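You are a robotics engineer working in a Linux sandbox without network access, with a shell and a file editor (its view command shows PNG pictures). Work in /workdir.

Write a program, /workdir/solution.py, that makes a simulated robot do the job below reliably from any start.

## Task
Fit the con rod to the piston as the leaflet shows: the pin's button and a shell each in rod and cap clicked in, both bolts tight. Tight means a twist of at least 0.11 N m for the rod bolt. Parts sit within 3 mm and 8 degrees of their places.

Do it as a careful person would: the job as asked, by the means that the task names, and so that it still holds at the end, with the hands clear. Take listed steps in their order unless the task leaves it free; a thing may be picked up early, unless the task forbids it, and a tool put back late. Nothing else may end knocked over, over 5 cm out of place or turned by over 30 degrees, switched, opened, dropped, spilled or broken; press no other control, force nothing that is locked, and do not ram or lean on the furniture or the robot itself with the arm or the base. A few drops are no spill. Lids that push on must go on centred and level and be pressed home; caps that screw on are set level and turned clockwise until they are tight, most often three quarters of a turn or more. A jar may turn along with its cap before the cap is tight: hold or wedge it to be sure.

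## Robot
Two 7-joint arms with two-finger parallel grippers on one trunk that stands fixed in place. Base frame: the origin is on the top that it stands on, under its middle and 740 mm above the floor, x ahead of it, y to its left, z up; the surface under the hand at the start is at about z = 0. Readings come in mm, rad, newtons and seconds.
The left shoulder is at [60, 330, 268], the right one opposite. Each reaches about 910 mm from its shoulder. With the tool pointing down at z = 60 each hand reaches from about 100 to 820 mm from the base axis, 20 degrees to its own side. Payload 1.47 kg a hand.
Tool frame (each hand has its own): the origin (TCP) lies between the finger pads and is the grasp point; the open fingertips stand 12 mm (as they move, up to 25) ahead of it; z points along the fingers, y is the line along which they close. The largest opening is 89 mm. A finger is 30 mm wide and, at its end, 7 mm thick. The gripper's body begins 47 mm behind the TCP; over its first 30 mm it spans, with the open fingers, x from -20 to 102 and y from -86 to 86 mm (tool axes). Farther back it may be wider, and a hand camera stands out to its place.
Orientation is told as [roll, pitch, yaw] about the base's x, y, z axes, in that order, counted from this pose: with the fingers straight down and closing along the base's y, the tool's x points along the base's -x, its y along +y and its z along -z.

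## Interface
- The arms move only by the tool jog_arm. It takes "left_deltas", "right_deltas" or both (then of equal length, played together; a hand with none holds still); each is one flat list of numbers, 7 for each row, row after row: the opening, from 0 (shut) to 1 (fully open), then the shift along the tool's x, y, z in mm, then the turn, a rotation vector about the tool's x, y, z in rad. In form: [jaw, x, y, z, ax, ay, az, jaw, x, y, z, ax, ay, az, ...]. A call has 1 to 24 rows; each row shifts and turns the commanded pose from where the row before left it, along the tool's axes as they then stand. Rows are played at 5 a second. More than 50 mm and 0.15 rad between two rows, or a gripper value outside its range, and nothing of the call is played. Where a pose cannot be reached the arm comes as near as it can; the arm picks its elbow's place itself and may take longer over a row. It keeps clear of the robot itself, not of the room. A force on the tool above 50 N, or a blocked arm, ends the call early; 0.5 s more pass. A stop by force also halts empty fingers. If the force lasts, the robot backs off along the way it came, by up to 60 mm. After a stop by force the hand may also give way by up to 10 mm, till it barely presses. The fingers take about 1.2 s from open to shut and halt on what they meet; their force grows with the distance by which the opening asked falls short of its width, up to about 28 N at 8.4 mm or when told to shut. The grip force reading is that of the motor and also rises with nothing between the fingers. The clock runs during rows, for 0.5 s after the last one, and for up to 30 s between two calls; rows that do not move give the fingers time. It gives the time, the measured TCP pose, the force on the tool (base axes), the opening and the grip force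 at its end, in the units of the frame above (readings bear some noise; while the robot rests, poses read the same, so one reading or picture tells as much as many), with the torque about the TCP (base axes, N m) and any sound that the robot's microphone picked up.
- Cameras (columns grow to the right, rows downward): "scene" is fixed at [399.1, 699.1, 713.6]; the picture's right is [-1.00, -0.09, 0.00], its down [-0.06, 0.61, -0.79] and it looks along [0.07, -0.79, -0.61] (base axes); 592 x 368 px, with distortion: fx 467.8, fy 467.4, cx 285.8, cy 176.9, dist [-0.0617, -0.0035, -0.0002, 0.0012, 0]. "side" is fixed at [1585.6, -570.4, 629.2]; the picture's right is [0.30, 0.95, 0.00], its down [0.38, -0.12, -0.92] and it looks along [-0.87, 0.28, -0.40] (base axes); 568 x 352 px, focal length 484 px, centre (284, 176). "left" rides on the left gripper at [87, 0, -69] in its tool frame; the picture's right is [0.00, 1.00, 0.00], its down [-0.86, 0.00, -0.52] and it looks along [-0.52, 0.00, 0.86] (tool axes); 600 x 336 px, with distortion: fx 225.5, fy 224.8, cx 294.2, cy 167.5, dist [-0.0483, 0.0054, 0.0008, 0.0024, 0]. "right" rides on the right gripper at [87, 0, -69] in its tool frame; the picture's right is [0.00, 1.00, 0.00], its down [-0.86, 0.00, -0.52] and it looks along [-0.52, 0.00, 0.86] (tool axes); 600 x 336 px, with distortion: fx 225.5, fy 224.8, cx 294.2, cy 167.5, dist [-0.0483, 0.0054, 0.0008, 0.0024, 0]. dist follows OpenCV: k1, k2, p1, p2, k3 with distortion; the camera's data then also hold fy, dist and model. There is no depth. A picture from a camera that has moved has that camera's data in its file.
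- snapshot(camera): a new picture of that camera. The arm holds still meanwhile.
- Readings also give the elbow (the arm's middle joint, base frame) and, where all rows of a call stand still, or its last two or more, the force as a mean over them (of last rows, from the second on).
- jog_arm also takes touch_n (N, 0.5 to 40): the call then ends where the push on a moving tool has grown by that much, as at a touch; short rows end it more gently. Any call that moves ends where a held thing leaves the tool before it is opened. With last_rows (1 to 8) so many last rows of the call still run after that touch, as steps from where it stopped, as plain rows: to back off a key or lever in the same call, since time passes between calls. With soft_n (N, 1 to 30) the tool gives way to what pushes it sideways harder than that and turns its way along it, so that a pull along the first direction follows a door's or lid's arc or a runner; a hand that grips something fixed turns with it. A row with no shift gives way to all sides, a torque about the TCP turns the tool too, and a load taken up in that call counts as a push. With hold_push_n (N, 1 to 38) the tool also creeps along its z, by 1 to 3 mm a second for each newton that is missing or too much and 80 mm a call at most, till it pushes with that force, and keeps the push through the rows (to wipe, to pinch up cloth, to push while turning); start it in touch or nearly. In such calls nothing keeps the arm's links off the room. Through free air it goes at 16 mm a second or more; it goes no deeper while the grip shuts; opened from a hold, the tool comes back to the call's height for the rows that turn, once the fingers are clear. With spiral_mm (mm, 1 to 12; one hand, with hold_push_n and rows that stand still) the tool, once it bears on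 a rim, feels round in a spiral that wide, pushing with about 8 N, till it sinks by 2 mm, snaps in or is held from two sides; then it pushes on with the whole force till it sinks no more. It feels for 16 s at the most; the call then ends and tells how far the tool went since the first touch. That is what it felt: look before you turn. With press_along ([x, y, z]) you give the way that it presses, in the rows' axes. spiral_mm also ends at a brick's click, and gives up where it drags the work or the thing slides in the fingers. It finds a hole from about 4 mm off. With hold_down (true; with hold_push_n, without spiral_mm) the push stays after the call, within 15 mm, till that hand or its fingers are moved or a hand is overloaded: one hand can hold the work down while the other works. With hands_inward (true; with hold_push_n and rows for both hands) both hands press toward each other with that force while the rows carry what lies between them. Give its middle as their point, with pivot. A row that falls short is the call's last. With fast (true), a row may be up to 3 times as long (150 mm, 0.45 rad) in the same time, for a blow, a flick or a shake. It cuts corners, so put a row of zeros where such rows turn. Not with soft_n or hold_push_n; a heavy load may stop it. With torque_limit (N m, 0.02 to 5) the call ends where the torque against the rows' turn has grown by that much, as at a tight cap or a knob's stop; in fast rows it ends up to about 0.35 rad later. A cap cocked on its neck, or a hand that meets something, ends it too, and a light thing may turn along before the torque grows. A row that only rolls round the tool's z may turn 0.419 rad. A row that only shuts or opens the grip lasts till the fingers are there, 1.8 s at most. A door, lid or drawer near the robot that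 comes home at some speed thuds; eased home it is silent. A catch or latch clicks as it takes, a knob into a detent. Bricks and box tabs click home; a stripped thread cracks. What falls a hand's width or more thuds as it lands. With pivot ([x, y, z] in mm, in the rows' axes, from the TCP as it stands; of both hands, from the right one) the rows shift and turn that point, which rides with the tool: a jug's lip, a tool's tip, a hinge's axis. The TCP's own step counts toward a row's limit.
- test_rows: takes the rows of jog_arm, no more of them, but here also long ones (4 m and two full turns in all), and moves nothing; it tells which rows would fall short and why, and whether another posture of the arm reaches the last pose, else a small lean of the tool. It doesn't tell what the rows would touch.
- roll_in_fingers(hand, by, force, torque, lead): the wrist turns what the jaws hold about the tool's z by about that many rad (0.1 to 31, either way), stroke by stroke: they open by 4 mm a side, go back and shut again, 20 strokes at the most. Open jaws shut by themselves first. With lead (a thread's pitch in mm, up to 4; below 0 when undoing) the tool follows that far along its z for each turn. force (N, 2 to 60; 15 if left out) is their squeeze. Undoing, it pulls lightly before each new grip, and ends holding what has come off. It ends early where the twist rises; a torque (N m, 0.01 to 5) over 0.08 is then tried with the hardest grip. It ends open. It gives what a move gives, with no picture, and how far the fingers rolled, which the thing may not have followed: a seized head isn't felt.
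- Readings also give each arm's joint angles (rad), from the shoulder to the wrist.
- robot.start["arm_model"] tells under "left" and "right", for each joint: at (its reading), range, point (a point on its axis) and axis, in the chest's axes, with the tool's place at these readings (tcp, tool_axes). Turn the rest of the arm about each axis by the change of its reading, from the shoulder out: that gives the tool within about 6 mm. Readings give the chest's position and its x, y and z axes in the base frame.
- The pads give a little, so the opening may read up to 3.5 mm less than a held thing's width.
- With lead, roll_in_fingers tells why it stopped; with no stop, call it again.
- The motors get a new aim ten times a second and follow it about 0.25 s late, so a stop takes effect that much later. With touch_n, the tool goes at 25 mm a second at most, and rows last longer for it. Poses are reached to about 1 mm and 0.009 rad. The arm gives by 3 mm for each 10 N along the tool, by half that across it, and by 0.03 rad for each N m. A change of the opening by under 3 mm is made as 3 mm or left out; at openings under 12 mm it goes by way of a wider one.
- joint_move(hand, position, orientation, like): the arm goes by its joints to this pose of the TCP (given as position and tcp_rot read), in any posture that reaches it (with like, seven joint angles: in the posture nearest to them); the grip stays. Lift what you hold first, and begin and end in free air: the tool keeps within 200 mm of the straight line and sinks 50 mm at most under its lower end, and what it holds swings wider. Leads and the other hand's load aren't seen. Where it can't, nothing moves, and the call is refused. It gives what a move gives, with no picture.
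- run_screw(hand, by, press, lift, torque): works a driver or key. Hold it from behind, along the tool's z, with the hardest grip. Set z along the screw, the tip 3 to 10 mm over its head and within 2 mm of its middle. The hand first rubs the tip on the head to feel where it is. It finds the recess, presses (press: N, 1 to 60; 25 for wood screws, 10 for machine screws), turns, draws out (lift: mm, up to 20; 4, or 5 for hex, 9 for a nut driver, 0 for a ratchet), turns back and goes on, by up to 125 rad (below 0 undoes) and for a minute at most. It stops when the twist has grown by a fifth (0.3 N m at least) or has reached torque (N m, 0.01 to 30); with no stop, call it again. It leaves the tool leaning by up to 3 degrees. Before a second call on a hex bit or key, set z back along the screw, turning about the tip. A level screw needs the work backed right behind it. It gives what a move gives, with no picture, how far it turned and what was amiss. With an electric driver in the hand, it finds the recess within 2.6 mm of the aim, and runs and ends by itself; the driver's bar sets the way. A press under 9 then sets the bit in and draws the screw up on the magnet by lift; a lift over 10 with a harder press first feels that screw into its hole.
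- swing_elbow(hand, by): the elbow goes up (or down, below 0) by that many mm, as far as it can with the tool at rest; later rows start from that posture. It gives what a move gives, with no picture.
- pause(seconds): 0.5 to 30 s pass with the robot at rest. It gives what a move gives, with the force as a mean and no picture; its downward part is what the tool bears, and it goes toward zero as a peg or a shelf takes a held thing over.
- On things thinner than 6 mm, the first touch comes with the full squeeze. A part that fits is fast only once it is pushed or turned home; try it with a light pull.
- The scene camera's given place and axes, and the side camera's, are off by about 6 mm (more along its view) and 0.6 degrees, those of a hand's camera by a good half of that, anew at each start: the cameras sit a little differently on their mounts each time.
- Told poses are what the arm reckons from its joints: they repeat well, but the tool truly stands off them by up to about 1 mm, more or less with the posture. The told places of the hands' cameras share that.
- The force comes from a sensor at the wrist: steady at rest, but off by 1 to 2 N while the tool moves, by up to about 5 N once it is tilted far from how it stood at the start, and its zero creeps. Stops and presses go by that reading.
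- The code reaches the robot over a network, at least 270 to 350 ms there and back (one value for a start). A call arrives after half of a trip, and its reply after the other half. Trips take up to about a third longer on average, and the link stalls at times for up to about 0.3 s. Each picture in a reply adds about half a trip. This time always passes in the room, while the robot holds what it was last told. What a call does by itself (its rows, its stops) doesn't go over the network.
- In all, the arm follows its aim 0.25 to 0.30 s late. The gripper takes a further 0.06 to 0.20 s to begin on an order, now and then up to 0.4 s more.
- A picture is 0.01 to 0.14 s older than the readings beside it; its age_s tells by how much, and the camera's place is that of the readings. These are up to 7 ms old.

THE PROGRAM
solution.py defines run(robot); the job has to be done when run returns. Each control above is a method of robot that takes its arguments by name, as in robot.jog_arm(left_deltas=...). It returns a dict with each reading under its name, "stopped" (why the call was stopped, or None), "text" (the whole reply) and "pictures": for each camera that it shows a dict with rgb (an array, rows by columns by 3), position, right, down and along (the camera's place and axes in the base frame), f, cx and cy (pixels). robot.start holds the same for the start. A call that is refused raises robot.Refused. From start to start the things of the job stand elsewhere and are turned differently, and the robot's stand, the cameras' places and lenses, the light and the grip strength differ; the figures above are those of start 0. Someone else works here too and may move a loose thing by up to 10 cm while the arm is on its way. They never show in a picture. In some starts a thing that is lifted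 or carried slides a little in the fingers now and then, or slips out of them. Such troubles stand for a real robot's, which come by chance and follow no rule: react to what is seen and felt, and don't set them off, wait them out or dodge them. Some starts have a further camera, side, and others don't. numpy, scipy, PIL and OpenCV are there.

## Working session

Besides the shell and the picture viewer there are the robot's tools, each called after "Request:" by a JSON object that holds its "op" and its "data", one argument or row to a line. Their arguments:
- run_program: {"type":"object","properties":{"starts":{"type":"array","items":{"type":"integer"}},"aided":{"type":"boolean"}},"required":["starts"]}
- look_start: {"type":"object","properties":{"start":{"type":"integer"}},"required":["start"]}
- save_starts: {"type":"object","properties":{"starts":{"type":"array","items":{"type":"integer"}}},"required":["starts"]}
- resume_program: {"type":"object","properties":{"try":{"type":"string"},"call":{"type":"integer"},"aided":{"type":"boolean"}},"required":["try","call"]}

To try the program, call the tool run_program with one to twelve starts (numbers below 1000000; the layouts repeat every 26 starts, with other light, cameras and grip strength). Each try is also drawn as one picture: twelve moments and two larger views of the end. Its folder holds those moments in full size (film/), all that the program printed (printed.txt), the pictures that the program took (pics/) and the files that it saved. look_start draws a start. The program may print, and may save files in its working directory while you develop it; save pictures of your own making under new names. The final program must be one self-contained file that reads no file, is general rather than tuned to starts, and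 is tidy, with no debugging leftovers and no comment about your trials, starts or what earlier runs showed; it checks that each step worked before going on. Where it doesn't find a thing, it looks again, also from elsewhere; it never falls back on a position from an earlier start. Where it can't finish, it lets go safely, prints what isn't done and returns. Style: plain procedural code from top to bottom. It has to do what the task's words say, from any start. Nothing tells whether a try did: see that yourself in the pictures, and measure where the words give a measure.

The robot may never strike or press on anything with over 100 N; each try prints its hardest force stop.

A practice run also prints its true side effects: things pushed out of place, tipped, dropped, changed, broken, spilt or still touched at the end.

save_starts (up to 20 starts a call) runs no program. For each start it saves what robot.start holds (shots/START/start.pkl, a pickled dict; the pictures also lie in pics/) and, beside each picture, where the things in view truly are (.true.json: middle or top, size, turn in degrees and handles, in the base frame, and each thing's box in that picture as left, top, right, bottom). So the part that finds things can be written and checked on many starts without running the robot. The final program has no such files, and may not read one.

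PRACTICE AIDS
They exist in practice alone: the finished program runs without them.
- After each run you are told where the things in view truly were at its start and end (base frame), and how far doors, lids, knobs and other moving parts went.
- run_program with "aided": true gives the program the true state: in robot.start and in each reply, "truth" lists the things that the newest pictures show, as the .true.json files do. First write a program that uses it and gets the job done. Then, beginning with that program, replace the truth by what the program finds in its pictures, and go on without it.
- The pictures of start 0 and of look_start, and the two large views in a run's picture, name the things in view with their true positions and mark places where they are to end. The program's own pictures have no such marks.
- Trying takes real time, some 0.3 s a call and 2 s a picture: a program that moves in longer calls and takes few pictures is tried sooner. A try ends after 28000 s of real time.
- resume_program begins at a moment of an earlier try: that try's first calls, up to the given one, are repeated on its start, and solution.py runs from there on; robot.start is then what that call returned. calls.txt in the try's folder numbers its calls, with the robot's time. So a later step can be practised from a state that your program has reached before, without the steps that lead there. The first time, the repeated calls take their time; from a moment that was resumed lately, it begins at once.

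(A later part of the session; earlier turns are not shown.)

Request:
{"op": "run_program", "data": {
  "starts": [217,218,220,222,224,225,228,208,221,226,230,233],
  "aided": true
}}

```text
start 217: the program ran to its end; ended at 1233 s after 489 calls; force stops 0; side effects: none; picture: runs/049_start217/film.png
truly, at the start (base frame, mm): con rod middle [672.0, -319.0, 12.0], turned 29.0 degrees; gudgeon pin middle [382.0, -71.0, 26.0], turned 135.0 degrees; rod cap middle [383.0, -429.0, 17.0], turned 104.0 degrees; ring dowel middle [363.0, -163.0, 8.0], turned 103.0 degrees; ring dowel middle [295.0, -55.0, 8.0], turned 149.0 degrees; pin button middle [172.0, -125.0, 10.0], turned -10.0 degrees; copper bearing shell middle [754.0, -432.0, 13.0], turned -180.0 degrees; bright bearing shell middle [516.0, -388.0, 13.0], turned 73.0 degrees; rod bolt middle [451.0, -35.0, 6.0], turned 43.0 degrees; rod bolt middle [320.0, -302.0, 6.0], turned -124.0 degrees; leaflet middle [352.0, -691.0, 133.0], turned 136.0 degrees; slipper piston middle [453.0, -255.0, 45.0], turned 135.0 degrees
truly, at the end (base frame, mm): con rod middle [452.0, -254.0, 115.0], turned 135.0 degrees; gudgeon pin middle [453.0, -254.0, 53.0], turned 135.0 degrees; rod cap middle [452.0, -254.0, 211.0], turned -45.0 degrees; pin button middle [476.0, -231.0, 54.0], turned -45.0 degrees; copper bearing shell middle [452.0, -254.0, 181.0], turned -45.0 degrees; bright bearing shell middle [452.0, -254.0, 207.0], turned -46.0 degrees; rod bolt middle [428.0, -230.0, 211.0], turned 126.0 degrees; rod bolt middle [476.0, -279.0, 211.0], turned -115.0 degrees; leaflet middle [352.0, -691.0, 133.0], turned 136.0 degrees
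The rod is fitted to the piston.

start 218: the program ran to its end; ended at 1344 s after 562 calls; force stops 0; side effects: none; picture: runs/049_start218/film.png
truly, at the start (base frame, mm): con rod middle [588.0, -272.0, 12.0], turned 69.0 degrees; gudgeon pin middle [312.0, 0.0, 26.0], turned 135.0 degrees; rod cap middle [442.0, -406.0, 17.0], turned -119.0 degrees; ring dowel middle [108.0, 139.0, 8.0], turned 130.0 degrees; ring dowel middle [181.0, -323.0, 8.0], turned 47.0 degrees; pin button middle [427.0, 33.0, 10.0], turned 113.0 degrees; copper bearing shell middle [301.0, -297.0, 13.0], turned -151.0 degrees; bright bearing shell middle [515.0, -458.0, 13.0], turned -71.0 degrees; rod bolt middle [228.0, 89.0, 6.0], turned 86.0 degrees; rod bolt middle [455.0, -102.0, 6.0], turned 19.0 degrees; leaflet middle [283.0, -608.0, 133.0], turned 142.0 degrees; slipper piston middle [382.0, -184.0, 45.0], turned 135.0 degrees
truly, at the end (base frame, mm): con rod middle [382.0, -183.0, 115.0], turned -45.0 degrees; gudgeon pin middle [382.0, -184.0, 53.0], turned 135.0 degrees; rod cap middle [382.0, -183.0, 211.0], turned 135.0 degrees; ring dowel middle [406.0, -207.0, 196.0], turned 94.0 degrees; pin button middle [404.0, -161.0, 54.0], turned 135.0 degrees; copper bearing shell middle [382.0, -183.0, 181.0], turned -45.0 degrees; bright bearing shell middle [382.0, -183.0, 207.0], turned 135.0 degrees; rod bolt middle [406.0, -207.0, 211.0], turned 105.0 degrees; rod bolt middle [358.0, -159.0, 211.0], turned 126.0 degrees; leaflet middle [283.0, -608.0, 133.0], turned 142.0 degrees
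the second dowel: the dowel is not where it was; trying again
the second dowel: the fingers did not get hold of the dowel; trying again
The rod is fitted to the piston.

start 220: the program ran to its end; ended at 1261 s after 503 calls; force stops 0; side effects: none; picture: runs/049_start220/film.png
truly, at the start (base frame, mm): con rod middle [673.0, -265.0, 12.0], turned 42.0 degrees; gudgeon pin middle [382.0, -71.0, 26.0], turned 135.0 degrees; rod cap middle [738.0, -453.0, 17.0], turned 67.0 degrees; ring dowel middle [428.0, -115.0, 8.0], turned 132.0 degrees; ring dowel middle [374.0, 39.0, 8.0], turned -174.0 degrees; pin button middle [167.0, 45.0, 10.0], turned 126.0 degrees; copper bearing shell middle [565.0, -618.0, 13.0], turned 154.0 degrees; bright bearing shell middle [469.0, -442.0, 13.0], turned -161.0 degrees; rod bolt middle [274.0, -243.0, 6.0], turned 140.0 degrees; rod bolt middle [558.0, -72.0, 6.0], turned 64.0 degrees; leaflet middle [333.0, -659.0, 133.0], turned 142.0 degrees; slipper piston middle [453.0, -255.0, 45.0], turned 135.0 degrees
truly, at the end (base frame, mm): con rod middle [452.0, -254.0, 115.0], turned 134.0 degrees; gudgeon pin middle [452.0, -254.0, 53.0], turned 135.0 degrees; rod cap middle [452.0, -254.0, 211.0], turned 134.0 degrees; ring dowel middle [476.0, -279.0, 196.0], turned 111.0 degrees; pin button middle [476.0, -232.0, 54.0], turned -45.0 degrees; copper bearing shell middle [452.0, -254.0, 181.0], turned 135.0 degrees; bright bearing shell middle [452.0, -254.0, 207.0], turned -45.0 degrees; rod bolt middle [476.0, -279.0, 211.0], turned -140.0 degrees; rod bolt middle [428.0, -230.0, 211.0], turned 126.0 degrees; leaflet middle [333.0, -659.0, 133.0], turned 142.0 degrees
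the shell in the cap: the bright shell is not where it was; trying again
The rod is fitted to the piston.

start 222: the program ran to its end; ended at 1203 s after 488 calls; force stops 1, the hardest at 50 N; side effects: none; picture: runs/049_start222/film.png
truly, at the start (base frame, mm): con rod middle [645.0, -352.0, 12.0], turned 54.0 degrees; gudgeon pin middle [382.0, -71.0, 26.0], turned 135.0 degrees; rod cap middle [752.0, -419.0, 17.0], turned -147.0 degrees; ring dowel middle [519.0, -47.0, 8.0], turned 47.0 degrees; pin button middle [284.0, 8.0, 10.0], turned 40.0 degrees; copper bearing shell middle [676.0, -623.0, 13.0], turned 91.0 degrees; bright bearing shell middle [626.0, -190.0, 13.0], turned -17.0 degrees; rod bolt middle [331.0, 59.0, 6.0], turned 83.0 degrees; rod bolt middle [291.0, -329.0, 6.0], turned 159.0 degrees; slipper piston middle [453.0, -255.0, 45.0], turned 135.0 degrees; leaflet middle [344.0, -608.0, 133.0], turned 140.0 degrees
truly, at the end (base frame, mm): con rod middle [452.0, -254.0, 115.0], turned 134.0 degrees; gudgeon pin middle [452.0, -255.0, 54.0], turned 135.0 degrees; rod cap middle [453.0, -254.0, 211.0], turned -46.0 degrees; ring dowel middle [429.0, -230.0, 196.0], turned 62.0 degrees; ring dowel middle [476.0, -279.0, 196.0], turned -47.0 degrees; pin button middle [475.0, -232.0, 54.0], turned -45.0 degrees; copper bearing shell middle [452.0, -254.0, 181.0], turned 134.0 degrees; bright bearing shell middle [453.0, -254.0, 207.0], turned -45.0 degrees; rod bolt middle [476.0, -279.0, 211.0], turned 124.0 degrees; rod bolt middle [429.0, -230.0, 211.0], turned 102.0 degrees; leaflet middle [344.0, -608.0, 133.0], turned 140.0 degrees
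the second dowel: the dowel is not where it was; trying again
The rod is fitted to the piston.

start 224: the program ran to its end; ended at 3070 s after 2135 calls; force stops 0; side effects: none; picture: runs/049_start224/film.png
truly, at the start (base frame, mm): con rod middle [650.0, -245.0, 12.0], turned 11.0 degrees; gudgeon pin middle [312.0, 0.0, 26.0], turned 135.0 degrees; rod cap middle [462.0, -333.0, 17.0], turned -38.0 degrees; ring dowel middle [514.0, -21.0, 8.0], turned 128.0 degrees; ring dowel middle [375.0, 72.0, 8.0], turned 172.0 degrees; pin button middle [340.0, -53.0, 10.0], turned -163.0 degrees; copper bearing shell middle [678.0, -428.0, 13.0], turned -19.0 degrees; bright bearing shell middle [506.0, -196.0, 13.0], turned 37.0 degrees; rod bolt middle [124.0, -233.0, 7.0], turned 18.0 degrees; rod bolt middle [300.0, -268.0, 6.0], turned -153.0 degrees; slipper piston middle [382.0, -184.0, 45.0], turned 135.0 degrees; leaflet middle [288.0, -600.0, 133.0], turned 151.0 degrees
truly, at the end (base frame, mm): con rod middle [382.0, -184.0, 115.0], turned -45.0 degrees; gudgeon pin middle [381.0, -184.0, 53.0], turned 135.0 degrees; rod cap middle [383.0, -184.0, 211.0], turned -45.0 degrees; ring dowel middle [359.0, -160.0, 196.0], turned 115.0 degrees; pin button middle [404.0, -161.0, 54.0], turned -45.0 degrees; copper bearing shell middle [383.0, -184.0, 181.0], turned -44.0 degrees; bright bearing shell middle [383.0, -184.0, 207.0], turned -45.0 degrees; rod bolt middle [124.0, -230.0, 6.0], turned 98.0 degrees; rod bolt middle [407.0, -208.0, 218.0], turned -117.0 degrees; leaflet middle [288.0, -600.0, 133.0], turned 151.0 degrees
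the second bolt: the bolt lay where no hand could take it; trying again
the second bolt: the right arm found no way; trying again
the second bolt: the right arm found no way; trying again
the second bolt: the right arm found no way; trying again
the second bolt: the right arm found no way; trying again
the second bolt: the right arm found no way; trying again
the second bolt: the right arm found no way; trying again
the second bolt: the right arm found no way; trying again
the second bolt: the right arm found no way; trying again
the second bolt: the right arm found no way; trying again
the second bolt: the right arm found no way; trying again
the second bolt: the right arm found no way; trying again
the second bolt: the right arm found no way; trying again
the second bolt: the right arm found no way; trying again
the second bolt: the right arm found no way; trying again
the second bolt: the right arm found no way; trying again
the second bolt: the right arm found no way; trying again
the second bolt: the right arm found no way; trying again
the second bolt: the right arm found no way; trying again
the second bolt: the right arm found no way; trying again
Stopped: it failed too often. Not done: the second bolt, tightening the first bolt, tightening the second bolt

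start 225: the program ran to its end; ended at 1367 s after 553 calls; force stops 0; side effects: none; picture: runs/049_start225/film.png
truly, at the start (base frame, mm): con rod middle [694.0, -422.0, 12.0], turned 48.0 degrees; gudgeon pin middle [382.0, -71.0, 26.0], turned 135.0 degrees; rod cap middle [540.0, -387.0, 17.0], turned -170.0 degrees; ring dowel middle [202.0, -180.0, 8.0], turned 149.0 degrees; ring dowel middle [210.0, 110.0, 8.0], turned 34.0 degrees; pin button middle [285.0, 93.0, 10.0], turned -36.0 degrees; copper bearing shell middle [660.0, -578.0, 13.0], turned -56.0 degrees; bright bearing shell middle [487.0, -496.0, 13.0], turned -131.0 degrees; rod bolt middle [483.0, -86.0, 6.0], turned 139.0 degrees; rod bolt middle [128.0, -61.0, 6.0], turned -111.0 degrees; slipper piston middle [453.0, -255.0, 45.0], turned 135.0 degrees; leaflet middle [392.0, -663.0, 133.0], turned 133.0 degrees
truly, at the end (base frame, mm): con rod middle [453.0, -255.0, 115.0], turned 135.0 degrees; gudgeon pin middle [452.0, -254.0, 54.0], turned 135.0 degrees; rod cap middle [453.0, -255.0, 211.0], turned 135.0 degrees; ring dowel middle [477.0, -279.0, 196.0], turned -156.0 degrees; ring dowel middle [429.0, -230.0, 196.0], turned -9.0 degrees; pin button middle [475.0, -232.0, 54.0], turned 135.0 degrees; copper bearing shell middle [453.0, -255.0, 181.0], turned -45.0 degrees; bright bearing shell middle [453.0, -255.0, 207.0], turned 135.0 degrees; rod bolt middle [429.0, -231.0, 211.0], turned 41.0 degrees; rod bolt middle [477.0, -279.0, 211.0], turned 72.0 degrees; leaflet middle [392.0, -663.0, 133.0], turned 133.0 degrees
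the first dowel: the fingers did not get hold of the dowel; trying again
The rod is fitted to the piston.

start 228: the program ran to its end; ended at 1386 s after 577 calls; force stops 0; side effects: none; picture: runs/049_start228/film.png
truly, at the start (base frame, mm): con rod middle [712.0, -301.0, 12.0], turned 75.0 degrees; gudgeon pin middle [382.0, -71.0, 26.0], turned 135.0 degrees; rod cap middle [608.0, -207.0, 17.0], turned -170.0 degrees; ring dowel middle [463.0, -120.0, 8.0], turned -96.0 degrees; ring dowel middle [546.0, -135.0, 8.0], turned -47.0 degrees; pin button middle [539.0, -384.0, 10.0], turned -171.0 degrees; copper bearing shell middle [758.0, -501.0, 13.0], turned 174.0 degrees; bright bearing shell middle [524.0, -499.0, 13.0], turned -27.0 degrees; rod bolt middle [162.0, 39.0, 6.0], turned 123.0 degrees; rod bolt middle [308.0, -282.0, 6.0], turned 150.0 degrees; leaflet middle [457.0, -681.0, 133.0], turned 124.0 degrees; slipper piston middle [453.0, -255.0, 45.0], turned 135.0 degrees
truly, at the end (base frame, mm): con rod middle [452.0, -254.0, 115.0], turned 134.0 degrees; gudgeon pin middle [453.0, -254.0, 53.0], turned 135.0 degrees; rod cap middle [452.0, -254.0, 211.0], turned 134.0 degrees; pin button middle [476.0, -231.0, 54.0], turned 135.0 degrees; copper bearing shell middle [452.0, -254.0, 181.0], turned -46.0 degrees; bright bearing shell middle [452.0, -254.0, 207.0], turned -46.0 degrees; rod bolt middle [476.0, -278.0, 211.0], turned 93.0 degrees; rod bolt middle [428.0, -230.0, 211.0], turned -115.0 degrees
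the rod in the piston: the rod has left the fingers; trying again
the rod in the piston: the rod lay where no hand could take it; trying again
the cap on the rod: the lined cap has left the fingers; trying again
The rod is fitted to the piston.

start 208: the program ran to its end; ended at 1236 s after 492 calls; force stops 1, the hardest at 50 N; side effects: none; picture: runs/049_start208/film.png
truly, at the start (base frame, mm): con rod middle [558.0, -296.0, 12.0], turned 38.0 degrees; gudgeon pin middle [312.0, 0.0, 26.0], turned 135.0 degrees; rod cap middle [756.0, -351.0, 17.0], turned 142.0 degrees; ring dowel middle [226.0, -247.0, 8.0], turned 140.0 degrees; pin button middle [392.0, -16.0, 10.0], turned -61.0 degrees; copper bearing shell middle [462.0, -362.0, 13.0], turned 91.0 degrees; bright bearing shell middle [493.0, -473.0, 13.0], turned 122.0 degrees; rod bolt middle [286.0, -64.0, 6.0], turned -26.0 degrees; rod bolt middle [485.0, -121.0, 6.0], turned 53.0 degrees; leaflet middle [357.0, -551.0, 133.0], turned 137.0 degrees; slipper piston middle [382.0, -184.0, 45.0], turned 135.0 degrees
truly, at the end (base frame, mm): con rod middle [382.0, -183.0, 115.0], turned -44.0 degrees; gudgeon pin middle [382.0, -184.0, 53.0], turned 135.0 degrees; rod cap middle [382.0, -184.0, 211.0], turned -44.0 degrees; ring dowel middle [406.0, -207.0, 196.0], turned -2.0 degrees; pin button middle [405.0, -161.0, 54.0], turned -45.0 degrees; copper bearing shell middle [382.0, -183.0, 181.0], turned 136.0 degrees; bright bearing shell middle [382.0, -184.0, 207.0], turned -44.0 degrees; rod bolt middle [357.0, -160.0, 211.0], turned 133.0 degrees; rod bolt middle [406.0, -207.0, 211.0], turned -55.0 degrees; leaflet middle [357.0, -551.0, 133.0],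 turned 137.0 degrees
The rod is fitted to the piston.

start 221: the program ran to its end; ended at 1241 s after 499 calls; force stops 0; side effects: none; picture: runs/049_start221/film.png
truly, at the start (base frame, mm): con rod middle [666.0, -241.0, 12.0], turned 31.0 degrees; gudgeon pin middle [312.0, 0.0, 26.0], turned 135.0 degrees; rod cap middle [377.0, -348.0, 17.0], turned -173.0 degrees; ring dowel middle [234.0, -258.0, 8.0], turned 28.0 degrees; ring dowel middle [100.0, -96.0, 8.0], turned -169.0 degrees; pin button middle [312.0, -99.0, 9.0], turned -96.0 degrees; copper bearing shell middle [784.0, -334.0, 13.0], turned -167.0 degrees; bright bearing shell middle [452.0, -84.0, 13.0], turned -42.0 degrees; rod bolt middle [157.0, -139.0, 6.0], turned 91.0 degrees; rod bolt middle [279.0, 174.0, 6.0], turned 159.0 degrees; leaflet middle [323.0, -609.0, 133.0], turned 114.0 degrees; slipper piston middle [382.0, -184.0, 45.0], turned 135.0 degrees
truly, at the end (base frame, mm): con rod middle [382.0, -184.0, 115.0], turned -46.0 degrees; gudgeon pin middle [382.0, -184.0, 53.0], turned 135.0 degrees; rod cap middle [382.0, -184.0, 211.0], turned 134.0 degrees; ring dowel middle [405.0, -208.0, 196.0], turned -108.0 degrees; ring dowel middle [358.0, -159.0, 196.0], turned -8.0 degrees; pin button middle [405.0, -161.0, 54.0], turned 135.0 degrees; copper bearing shell middle [382.0, -184.0, 181.0], turned -45.0 degrees; bright bearing shell middle [382.0, -184.0, 207.0], turned 134.0 degrees; rod bolt middle [405.0, -208.0, 211.0], turned 100.0 degrees; rod bolt middle [358.0, -159.0, 211.0], turned 43.0 degrees; leaflet middle [323.0, -609.0, 133.0], turned 114.0 degrees
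the pin's button: the button lies otherwise than it seemed; trying again
The rod is fitted to the piston.

start 226: the program ran to its end; ended at 1492 s after 586 calls; force stops 0; side effects: none; picture: runs/049_start226/film.png
truly, at the start (base frame, mm): con rod middle [689.0, -272.0, 12.0], turned 56.0 degrees; gudgeon pin middle [382.0, -71.0, 26.0], turned 135.0 degrees; rod cap middle [647.0, -442.0, 17.0], turned 152.0 degrees; ring dowel middle [331.0, -338.0, 8.0], turned 112.0 degrees; ring dowel middle [331.0, -131.0, 8.0], turned -166.0 degrees; pin button middle [555.0, -332.0, 10.0], turned -107.0 degrees; copper bearing shell middle [674.0, -540.0, 17.0], turned 55.0 degrees; bright bearing shell middle [706.0, -599.0, 12.0], turned -174.0 degrees; rod bolt middle [360.0, -196.0, 6.0], turned 172.0 degrees; rod bolt middle [243.0, 30.0, 6.0], turned 49.0 degrees; leaflet middle [439.0, -657.0, 133.0], turned 139.0 degrees; slipper piston middle [453.0, -255.0, 45.0], turned 135.0 degrees
truly, at the end (base frame, mm): con rod middle [452.0, -254.0, 115.0], turned 134.0 degrees; gudgeon pin middle [452.0, -255.0, 53.0], turned 135.0 degrees; rod cap middle [452.0, -254.0, 211.0], turned -46.0 degrees; ring dowel middle [476.0, -279.0, 196.0], turned -80.0 degrees; ring dowel middle [429.0, -230.0, 196.0], turned -151.0 degrees; pin button middle [475.0, -232.0, 54.0], turned 135.0 degrees; copper bearing shell middle [452.0, -254.0, 181.0], turned 134.0 degrees; bright bearing shell middle [452.0, -254.0, 207.0], turned -45.0 degrees; rod bolt middle [428.0, -230.0, 211.0], turned 132.0 degrees; rod bolt middle [476.0, -279.0, 211.0], turned 69.0 degrees; leaflet middle [439.0, -657.0, 133.0], turned 139.0 degrees
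the second bolt: the bolt lay where no hand could take it; trying again
the second bolt: the bolt lay where no hand could take it; trying again
the second bolt: the bolt lay where no hand could take it; trying again
The rod is fitted to the piston.

start 230: the program ran to its end; ended at 1456 s after 599 calls; force stops 0; side effects: none; picture: runs/049_start230/film.png
truly, at the start (base frame, mm): con rod middle [569.0, -136.0, 12.0], turned 52.0 degrees; gudgeon pin middle [241.0, 70.0, 26.0], turned 135.0 degrees; rod cap middle [461.0, -277.0, 17.0], turned 2.0 degrees; ring dowel middle [281.0, 56.0, 8.0], turned 54.0 degrees; ring dowel middle [320.0, 165.0, 8.0], turned 159.0 degrees; pin button middle [-42.0, 75.0, 10.0], turned -115.0 degrees; copper bearing shell middle [704.0, -242.0, 13.0], turned 67.0 degrees; bright bearing shell middle [431.0, -186.0, 13.0], turned 34.0 degrees; rod bolt middle [442.0, 72.0, 6.0], turned 71.0 degrees; rod bolt middle [102.0, 120.0, 6.0], turned 133.0 degrees; slipper piston middle [311.0, -113.0, 45.0], turned 135.0 degrees; leaflet middle [349.0, -561.0, 133.0], turned 129.0 degrees
truly, at the end (base frame, mm): con rod middle [311.0, -113.0, 115.0], turned -45.0 degrees; gudgeon pin middle [311.0, -113.0, 54.0], turned 135.0 degrees; rod cap middle [311.0, -113.0, 211.0], turned -45.0 degrees; ring dowel middle [335.0, -137.0, 196.0], turned 2.0 degrees; ring dowel middle [287.0, -89.0, 196.0], turned 133.0 degrees; pin button middle [334.0, -90.0, 54.0], turned 135.0 degrees; copper bearing shell middle [311.0, -113.0, 181.0], turned 136.0 degrees; bright bearing shell middle [311.0, -113.0, 207.0], turned -45.0 degrees; rod bolt middle [335.0, -137.0, 211.0], turned -43.0 degrees; rod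 bolt middle [287.0, -89.0, 211.0], turned 103.0 degrees; parts carton middle [-297.0, -99.0, 35.0], turned 132.0 degrees
the pin's button: the button lay where no hand could take it; trying again
the pin's button: the button lies otherwise than it seemed; trying again
the pin's button: the button is out of this posture's reach; trying again
the pin's button: the button is out of this posture's reach; trying again
The rod is fitted to the piston.

start 233: the program ran to its end; ended at 1386 s after 580 calls; force stops 0; side effects: none; picture: runs/049_start233/film.png
truly, at the start (base frame, mm): con rod middle [712.0, -304.0, 12.0], turned 42.0 degrees; gudgeon pin middle [382.0, -71.0, 26.0], turned 135.0 degrees; rod cap middle [317.0, -314.0, 17.0], turned 159.0 degrees; ring dowel middle [598.0, -183.0, 8.0], turned -88.0 degrees; ring dowel middle [515.0, -188.0, 8.0], turned 166.0 degrees; pin button middle [370.0, -137.0, 10.0], turned -148.0 degrees; copper bearing shell middle [754.0, -541.0, 13.0], turned 171.0 degrees; bright bearing shell middle [652.0, -596.0, 13.0], turned 167.0 degrees; rod bolt middle [358.0, -187.0, 6.0], turned 128.0 degrees; rod bolt middle [180.0, 4.0, 6.0], turned -47.0 degrees; leaflet middle [423.0, -645.0, 133.0], turned 147.0 degrees; slipper piston middle [453.0, -255.0, 45.0], turned 135.0 degrees
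truly, at the end (base frame, mm): con rod middle [452.0, -254.0, 115.0], turned 134.0 degrees; gudgeon pin middle [453.0, -254.0, 53.0], turned 135.0 degrees; rod cap middle [452.0, -254.0, 211.0], turned 134.0 degrees; ring dowel middle [429.0, -230.0, 196.0], turned -71.0 degrees; ring dowel middle [476.0, -279.0, 196.0], turned 148.0 degrees; pin button middle [476.0, -231.0, 54.0], turned -46.0 degrees; copper bearing shell middle [452.0, -254.0, 181.0], turned -45.0 degrees; bright bearing shell middle [452.0, -254.0, 207.0], turned -46.0 degrees; rod bolt middle [428.0, -230.0, 211.0], turned -146.0 degrees; rod bolt middle [476.0, -279.0, 211.0], turned 94.0 degrees; leaflet middle [423.0, -645.0, 133.0], turned 147.0 degrees
the pin's button: the button lies otherwise than it seemed; trying again
the pin's button: the button lies otherwise than it seemed; trying again
the first bolt: the bolt lay where no hand could take it; trying again
the second bolt: the bolt lay where no hand could take it; trying again
The rod is fitted to the piston.
```

```bash
cd /workdir && grep -n "=====\|!!!" runs/049_start224/log.txt | head -30; n=$(grep -n "===== 11" runs/049_start224/log.txt | cut -d: -f1); sed -n "$n,+130p" runs/049_start224/log.txt | cut -c1-190
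```

```text
45:===== 0 the rod in the piston call 43 189s
104:===== 1 getting at the pistons bore call 88 243s
105:===== 2 the pin call 88 244s
148:===== 3 the pins button call 119 281s
191:===== 4 setting the piston as it stood call 150 317s
192:===== 5 the first dowel call 150 317s
236:===== 6 the second dowel call 182 357s
278:===== 7 the shell in the rod call 212 410s
322:===== 8 the shell in the cap call 244 492s
367:===== 9 the cap on the rod call 279 555s
468:===== 10 the first bolt call 365 747s
518:===== 11 the second bolt call 403 825s
529:!!! the second bolt: the bolt lay where no hand could take it; trying again
639:!!! the second bolt: the right arm found no way; trying again
729:!!! the second bolt: the right arm found no way; trying again
815:!!! the second bolt: the right arm found no way; trying again
880:!!! the second bolt: the right arm found no way; trying again
971:!!! the second bolt: the right arm found no way; trying again
1052:!!! the second bolt: the right arm found no way; trying again
1160:!!! the second bolt: the right arm found no way; trying again
1254:!!! the second bolt: the right arm found no way; trying again
1348:!!! the second bolt: the right arm found no way; trying again
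1434:!!! the second bolt: the right arm found no way; trying again
1529:!!! the second bolt: the right arm found no way; trying again
1627:!!! the second bolt: the right arm found no way; trying again
1711:!!! the second bolt: the right arm found no way; trying again
1809:!!! the second bolt: the right arm found no way; trying again
1892:!!! the second bolt: the right arm found no way; trying again
1989:!!! the second bolt: the right arm found no way; trying again
2073:!!! the second bolt: the right arm found no way; trying again
===== 11 the second bolt call 403 825s
404 jog_a r r: 2 [407.2 -207.8 349.8] f [-0.1 -0.7 -0.1] g 0.0  
405 joint r [407.0 -208.5 409.5] f [-0.3 -0.8 0.0] g 0.0  dq 0.01
406 joint r [238.4 -135.8 252.6] f [-0.6 -0.9 -0.9] g 0.0  dq 0.00
407 joint r [106.8 -232.4 141.1] f [-1.0 -0.7 -1.0] g 0.0  dq 0.02
408 snapshot right
409 jog_a r r: 5 [107.3 -232.3 53.2] f [-0.9 -0.8 -0.8] g 0.0  
410 jog_a r r: 10 touc: 3 [107.2 -232.8 44.2] f [-1.0 -0.9 0.2] g 0.0 stopped in row 7 right hand: touch 
411 jog_a r r: 24 hold: 4 pres: [0.71 0.0 0.71] [107.1 -161.8 27.8] f [-0.7 -3.4 3.9] g 0.0  
412 jog_a r r: 4 [106.7 -161.4 107.2] f [-0.9 -0.9 -1.1] g 0.0  
  # drag_clear bolt [ 123. -234.  7.] 22s
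!!! the second bolt: the bolt lay where no hand could take it; trying again
413 joint r [117.1 -139.6 222.7] f [-1.0 -1.1 -1.0] g 0.0  dq 0.01
414 joint r [107.0 -162.1 347.6] f [-1.1 -0.7 -1.2] g 0.0  dq 0.02
415 joint r [186.2 -204.6 317.0] f [-1.4 -2.1 -2.6] g 0.0  dq 0.06
416 joint r [229.3 -273.7 295.9] f [-1.5 -3.1 -3.3] g 0.0  dq 0.03
417 joint r [236.4 -347.3 301.4] f [-1.1 -3.3 -2.5] g 0.0  dq 0.02
418 joint r [217.5 -398.4 338.2] f [-0.5 -2.6 -1.2] g 0.0  dq 0.08
419 joint r [217.3 -398.3 217.0] f [-0.6 -3.1 -1.2] g 0.0  dq 0.04
420 jog_a r r: 2 [217.3 -398.3 217.0] f [-0.7 -3.0 -1.2] g 88.9  
421 snapshot right
  # review [bol0 49] 
422 joint r [216.1 -293.0 177.9] f [-0.9 -3.1 -1.8] g 88.9  dq 0.03
423 joint r [194.3 -196.8 202.6] f [-1.1 -2.8 -1.7] g 88.9  dq 0.01
  joint_move REFUSED it found no way there; nothing moved [ 0.25 -0.24 -0.14 2.57 0.46 1.75 0.84] [ 0.19 -0.65 0.42 2.86 0.36 1.61 0.04] [ 112. -233. 140.]
424 joint r [140.6 -198.9 177.8] f [-1.0 -2.3 -1.9] g 88.9  dq 0.00
  joint_move REFUSED it found no way there; nothing moved [ 0.22 -0.45 0.15 2.72 0.41 1.68 0.45] [ 0.19 -0.65 0.42 2.86 0.36 1.61 0.04] [ 112. -233. 140.]
425 joint r [122.5 -212.8 160.0] f [-1.2 -2.2 -2.0] g 88.9  dq 0.01
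  joint_move REFUSED it found no way there; nothing moved [ 0.21 -0.55 0.28 2.79 0.38 1.64 0.24] [ 0.19 -0.65 0.42 2.86 0.36 1.61 0.04] [ 112. -233. 140.]
426 joint r [116.6 -222.2 149.5] f [-1.0 -2.2 -1.7] g 88.9  dq 0.01
  joint_move REFUSED it found no way there; nothing moved [ 0.21 -0.59 0.34 2.83 0.36 1.62 0.15] [ 0.19 -0.65 0.42 2.86 0.36 1.61 0.04] [ 112. -233. 140.]
427 joint r [152.8 -222.2 170.2] f [-0.9 -2.3 -2.0] g 88.9  dq 0.01
428 joint r [193.3 -248.4 172.4] f [-1.1 -2.2 -1.9] g 88.9  dq 0.02
429 joint r [227.4 -299.0 160.7] f [-1.0 -2.5 -1.8] g 88.9  dq 0.03
430 joint r [249.5 -372.1 152.5] f [-1.1 -2.5 -1.8] g 88.9  dq 0.09
431 joint r [229.4 -360.1 138.2] f [-1.1 -2.8 -2.2] g 88.9  dq 0.05
432 joint r [227.4 -355.1 146.4] f [-1.4 -2.6 -2.4] g 88.9  dq 0.00
433 joint r [240.2 -336.7 174.9] f [-1.4 -2.4 -2.4] g 88.9  dq 0.02
434 joint r [249.7 -296.9 216.2] f [-0.9 -1.3 -1.5] g 88.9  dq 0.04
  joint_move REFUSED it found no way there; nothing moved [ 2.33 1.01 -2.15 2.52 0.31 1.7 -0.17] [ 2.67 1.11 -2.09 2.8  0.64 1.93 -0.47] [ 112. -233. 140.]
435 joint r [180.0 -257.8 172.0] f [-1.2 -1.8 -1.7] g 88.9  dq 0.02
  joint_move REFUSED it found no way there; nothing moved [ 2.52 1.03 -2.13 2.67 0.46 1.8 -0.28] [ 2.67 1.11 -2.09 2.8  0.64 1.93 -0.47] [ 112. -233. 140.]
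436 joint r [145.3 -243.3 154.5] f [-1.2 -1.8 -1.7] g 88.9  dq 0.03
  joint_move REFUSED it found no way there; nothing moved [ 2.58 1.11 -2.09 2.73 0.56 1.88 -0.4 ] [ 2.67 1.11 -2.09 2.8  0.64 1.93 -0.47] [ 112. -233. 140.]
437 joint r [154.3 -177.8 136.9] f [-0.9 -2.9 -1.8] g 88.9  dq 0.01
438 joint r [86.9 -124.5 223.8] f [-1.2 -3.6 -2.2] g 88.9  dq 0.07
439 joint r [64.1 -155.3 382.3] f [-1.3 -4.1 -2.4] g 88.9  dq 0.03
440 joint r [111.7 -158.5 242.1] f [-1.0 -3.6 -2.2] g 88.9  dq 0.04
441 joint r [187.9 -240.9 127.8] f [-1.0 -2.8 -1.7] g 88.9  dq 0.01
442 joint r [144.3 -207.0 157.4] f [-1.0 -2.8 -1.9] g 88.9  dq 0.01
  joint_move REFUSED it found no way there; nothing moved [ 0.29 -0.4  0.01 2.76 0.38 1.59 -0.35] [ 0.04 -0.7  0.58 2.86 0.41 1.65 -0.04] [ 112. -233. 140.]
443 joint r [124.9 -213.2 153.5] f [-1.0 -2.4 -1.9] g 88.9  dq 0.02
  joint_move REFUSED it found no way there; nothing moved [ 0.18 -0.55 0.27 2.81 0.39 1.62 -0.19] [ 0.04 -0.7  0.58 2.86 0.41 1.65 -0.04] [ 112. -233. 140.]
444 joint r [117.6 -221.4 147.9] f [-1.2 -2.3 -1.9] g 88.9  dq 0.02
  joint_move REFUSED it found no way there; nothing moved [ 0.12 -0.62 0.41 2.83 0.4  1.63 -0.11] [ 0.04 -0.7  0.58 2.86 0.41 1.65 -0.04] [ 112. -233. 140.]
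445 joint r [113.9 -226.8 144.4] f [-0.9 -2.0 -1.8] g 88.9  dq 0.02
  joint_move REFUSED it found no way there; nothing moved [ 0.05 -0.67 0.52 2.84 0.41 1.65 -0.09] [ 0.04 -0.7  0.58 2.86 0.41 1.65 -0.04] [ 112. -233. 140.]
446 joint r [183.6 47.6 308.0] f [-0.1 -2.3 -0.2] g 88.9  dq 0.01
447 joint r [404.9 0.2 376.8] f [0.0 -1.0 1.7] g 88.9  dq 0.00
448 joint r [558.3 -198.7 414.1] f [-0.3 0.0 3.0] g 88.9  dq 0.01
449 joint r [555.4 -452.6 405.8] f [-0.6 0.0 2.0] g 88.9  dq 0.03
450 joint r [406.0 -631.5 382.0] f [-1.0 -0.5 -0.2] g 88.9  dq 0.04
451 joint r [356.2 -492.5 208.9] f [-0.6 -0.5 0.2] g 88.9  dq 0.03
452 joint r [211.0 -370.8 109.1] f [-0.8 -1.0 -0.7] g 88.9  dq 0.02
453 joint r [213.9 -276.2 117.0] f [-0.3 -1.2 -0.3] g 88.9  dq 0.01
454 joint r [163.7 -196.4 118.1] f [-0.7 -1.6 -1.0] g 88.9  dq 0.01
  joint_move REFUSED it found no way there; nothing moved [ 2.27 -1.2 -1.28 2.66 2.42 -1.17 -1.53] [ 2.48 -1.3 -1.38 2.64 2.58 -1.37 -1.57] [ 112. -233. 140.]
455 joint r [134.7 -214.1 126.8] f [-0.8 -1.9 -1.7] g 88.9  dq 0.01
  joint_move REFUSED it found no way there; nothing moved [ 2.38 -1.24 -1.33 2.65 2.5 -1.27 -1.56] [ 2.48 -1.3 -1.38 2.64 2.58 -1.37 -1.57] [ 112. -233. 140.]
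456 joint r [144.5 -101.7 170.2] f [-0.5 -1.5 -0.2] g 88.9  dq 0.02
457 joint r [71.1 -2.9 240.1] f [0.0 -1.5 0.3] g 88.9  dq 0.02
458 joint r [99.8 62.5 287.2] f [-0.1 -1.6 0.8] g 88.9  dq 0.03
459 joint r [96.2 94.4 309.0] f [0.3 -2.2 0.5] g 88.9  dq 0.08
460 joint r [71.2 95.7 280.0] f [-0.2 -2.2 -0.1] g 88.9  dq 0.01
461 joint r [45.1 55.4 209.8] f [-0.6 -2.2 -0.8] g 88.9  dq 0.01
462 joint r [171.6 -40.9 160.2] f [-0.4 -1.9 -0.5] g 88.9  dq 0.00
463 joint r [110.1 -113.8 115.8] f [-0.5 -2.1 -1.1] g 88.9  dq 0.01
  joint_move REFUSED it found no way there; nothing moved [ 0.44 -0.47 0.32 2.88 0.77 1.27 -0.22] [ 0.19 -0.65 0.42 2.86 0.36 1.61 0.04] [ 112. -233. 140.]
464 joint r [110.5 -169.8 124.5] f [-1.2 -2.5 -1.6] g 88.9  dq 0.02
  joint_move REFUSED it found no way there; nothing moved [ 0.32 -0.56 0.36 2.87 0.56 1.44 -0.08] [ 0.19 -0.65 0.42 2.86 0.36 1.61 0.04] [ 112. -233. 140.]
465 joint r [111.3 -200.6 131.5] f [-0.9 -2.0 -1.8] g 88.9  dq 0.01
  joint_move REFUSED it found no way there; nothing moved [ 0.26 -0.61 0.39 2.87 0.46 1.52 -0.02] [ 0.19 -0.65 0.42 2.86 0.36 1.61 0.04] [ 112. -233. 140.]
466 joint r [28.4 -163.7 184.4] f [-1.1 -3.1 -2.6] g 88.9  dq 0.01
467 joint r [-24.0 -156.6 244.8] f [-1.1 -3.6 -3.1] g 88.9  dq 0.04
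468 joint r [-40.1 -150.5 289.0] f [-1.6 -4.4 -3.2] g 88.9  dq 0.07
469 joint r [-37.5 -133.2 310.8] f [-1.3 -4.2 -2.8] g 88.9  dq 0.06
470 joint r [142.5 -134.3 457.2] f [-1.5 -3.9 -2.9] g 88.9  dq 0.16
471 joint r [43.2 -116.6 285.5] f [-1.3 -3.4 -2.8] g 88.9  dq 0.07
  joint_move REFUSED it found no way there; nothing moved [ 2.66 0.54 -2.11 2.57 0.85 2.38 -0.71] [ 2.67 1.11 -2.09 2.8  0.64 1.93 -0.47] [ 112. -233. 140.]
472 joint r [62.9 -159.6 194.6] f [-1.1 -2.6 -2.1] g 88.9  dq 0.04
  joint_move REFUSED it found no way there; nothing moved [ 2.66 0.83 -2.1  2.68 0.75 2.16 -0.59] [ 2.67 1.11 -2.09 2.8  0.64 1.93 -0.47] [ 112. -233. 140.]
473 joint r [85.0 -193.4 161.7] f [-1.1 -2.7 -1.9] g 88.9  dq 0.03
  joint_move REFUSED it found no way there; nothing moved [ 2.66 0.99 -2.1  2.74 0.7  2.05 -0.54] [ 2.67 1.11 -2.09 2.8  0.64 1.93 -0.47] [ 112. -233. 140.]
474 joint r [98.4 -212.8 148.7] f [-1.3 -2.3 -1.9] g 88.9  dq 0.02
  joint_move REFUSED it found no way there; nothing moved [ 2.65 1.06 -2.09 2.77 0.67 2.  -0.51] [ 2.67 1.11 -2.09 2.8  0.64 1.93 -0.47] [ 112. -233. 140.]
475 joint r [12.6 -122.7 232.6] f [-1.2 -3.6 -2.7] g 88.9  dq 0.04
476 joint r [10.7 -101.1 375.7] f [-1.1 -4.2 -2.4] g 88.9  dq 0.07
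477 joint r [24.0 -105.7 294.6] f [-1.2 -3.9 -1.9] g 88.9  dq 0.03
478 joint r [6.3 -143.2 263.0] f [-1.2 -4.1 -2.8] g 88.9  dq 0.08
479 joint r [6.1 -177.5 220.2] f [-1.4 -3.9 -3.0] g 88.9  dq 0.02
480 joint r [71.2 -200.6 154.3] f [-1.2 -2.9 -2.5] g 88.9  dq 0.01
481 joint r [122.3 -231.1 138.7] f [-1.0 -2.3 -1.5] g 88.9  dq 0.01
  joint_move REFUSED it found no way there; nothing moved [ 0.1 -0.68 0.47 2.86 0.39 1.59 -0.03] [ 0.04 -0.7  0.58 2.86 0.41 1.65 -0.04] [ 112. -233. 140.]
482 joint r [123.2 -109.6 113.6] f [-1.0 -2.6 -1.5] g 88.9  dq 0.04
483 joint r [136.0 -47.1 123.7] f [-0.7 -2.3 -0.9] g 88.9  dq 0.01
484 joint r [140.7 -1.5 138.6] f [-0.3 -2.2 -0.4] g 88.9  dq 0.01
485 joint r [141.2 21.9 141.0] f [-0.2 -2.3 -0.1] g 88.9  dq 0.03
486 joint r [140.8 18.5 119.0] f [-0.4 -1.7 0.4] g 88.9  dq 0.05
487 joint r [154.0 44.3 173.6] f [-0.1 -1.4 1.1] g 88.9  dq 0.06
488 joint r [151.4 36.7 231.7] f [0.0 -1.4 1.8] g 88.9  dq 0.09
489 joint r [140.9 -2.9 285.2] f [0.1 -1.1 2.2] g 88.9  dq 0.09
490 joint r [129.2 -66.7 332.4] f [0.1 -0.6 2.4] g 88.9  dq 0.11
491 joint r [190.2 -159.2 203.4] f [-0.2 -0.7 0.9] g 88.9  dq 0.04
  joint_move REFUSED it found no way there; nothing moved [ 2.5 -0.95 -0.79 2.66 2.32 -1.35 -0.87] [ 2.48 -1.3 -1.38 2.64 2.58 -1.37 -1.57] [ 112. -233. 140.]
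492 joint r [160.3 -202.4 158.2] f [-0.7 -1.4 -0.7] g 88.9  dq 0.02
  joint_move REFUSED it found no way there; nothing moved [ 2.5 -1.11 -1.09 2.65 2.45 -1.36 -1.22] [ 2.48 -1.3 -1.38 2.64 2.58 -1.37 -1.57] [ 112. -233. 140.]
493 joint r [138.0 -220.4 145.7] f [-0.9 -1.8 -1.4] g 88.9  dq 0.01
  joint_move REFUSED it found no way there; nothing moved [ 2.49 -1.22 -1.23 2.65 2.51 -1.38 -1.39] [ 2.48 -1.3 -1.38 2.64 2.58 -1.37 -1.57] [ 112. -233. 140.]
494 joint r [124.9 -226.9 141.1] f [-0.9 -2.1 -1.6] g 88.9  dq 0.01
  joint_move REFUSED it found no way there; nothing moved [ 2.49 -1.26 -1.3  2.64 2.54 -1.38 -1.47] [ 2.48 -1.3 -1.38 2.64 2.58 -1.37 -1.57] [ 112. -233. 140.]
495 jog_a r r: 10 touc: 6 [124.4 -176.5 141.6] f [-0.9 -2.1 -1.7] g 88.9  
!!! the second bolt: the right arm found no way; trying again
496 joint r [171.7 -58.6 195.1] f [-0.5 -1.5 0.1] g 88.9  dq 0.02
497 joint r [164.7 32.1 323.5] f [0.1 -1.6 0.8] g 88.9  dq 0.02
498 joint r [296.7 30.4 342.9] f [0.2 -1.0 1.8] g 88.9  dq 0.05
499 joint r [423.9 -4.2 270.1] f [0.0 -0.3 2.4] g 88.9  dq 0.02
500 joint r [369.5 51.9 270.6] f [0.2 -1.0 1.6] g 88.9  dq 0.02
501 joint r [274.8 44.6 230.2] f [-0.3 -1.5 0.7] g 88.9  dq 0.01
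502 joint r [181.2 -45.9 162.8] f [-0.5 -1.8 -0.1] g 88.9  dq 0.01
503 joint r [105.2 -199.7 129.8] f [-1.0 -1.9 -1.9] g 88.9  dq 0.02
  joint_move REFUSED it found no way there; nothing moved [ 0.3 -0.64 0.48 2.86 0.45 1.52 0. ] [ 0.19 -0.65 0.42 2.86 0.36 1.61 0.04] [ 112. -233. 140.]
```

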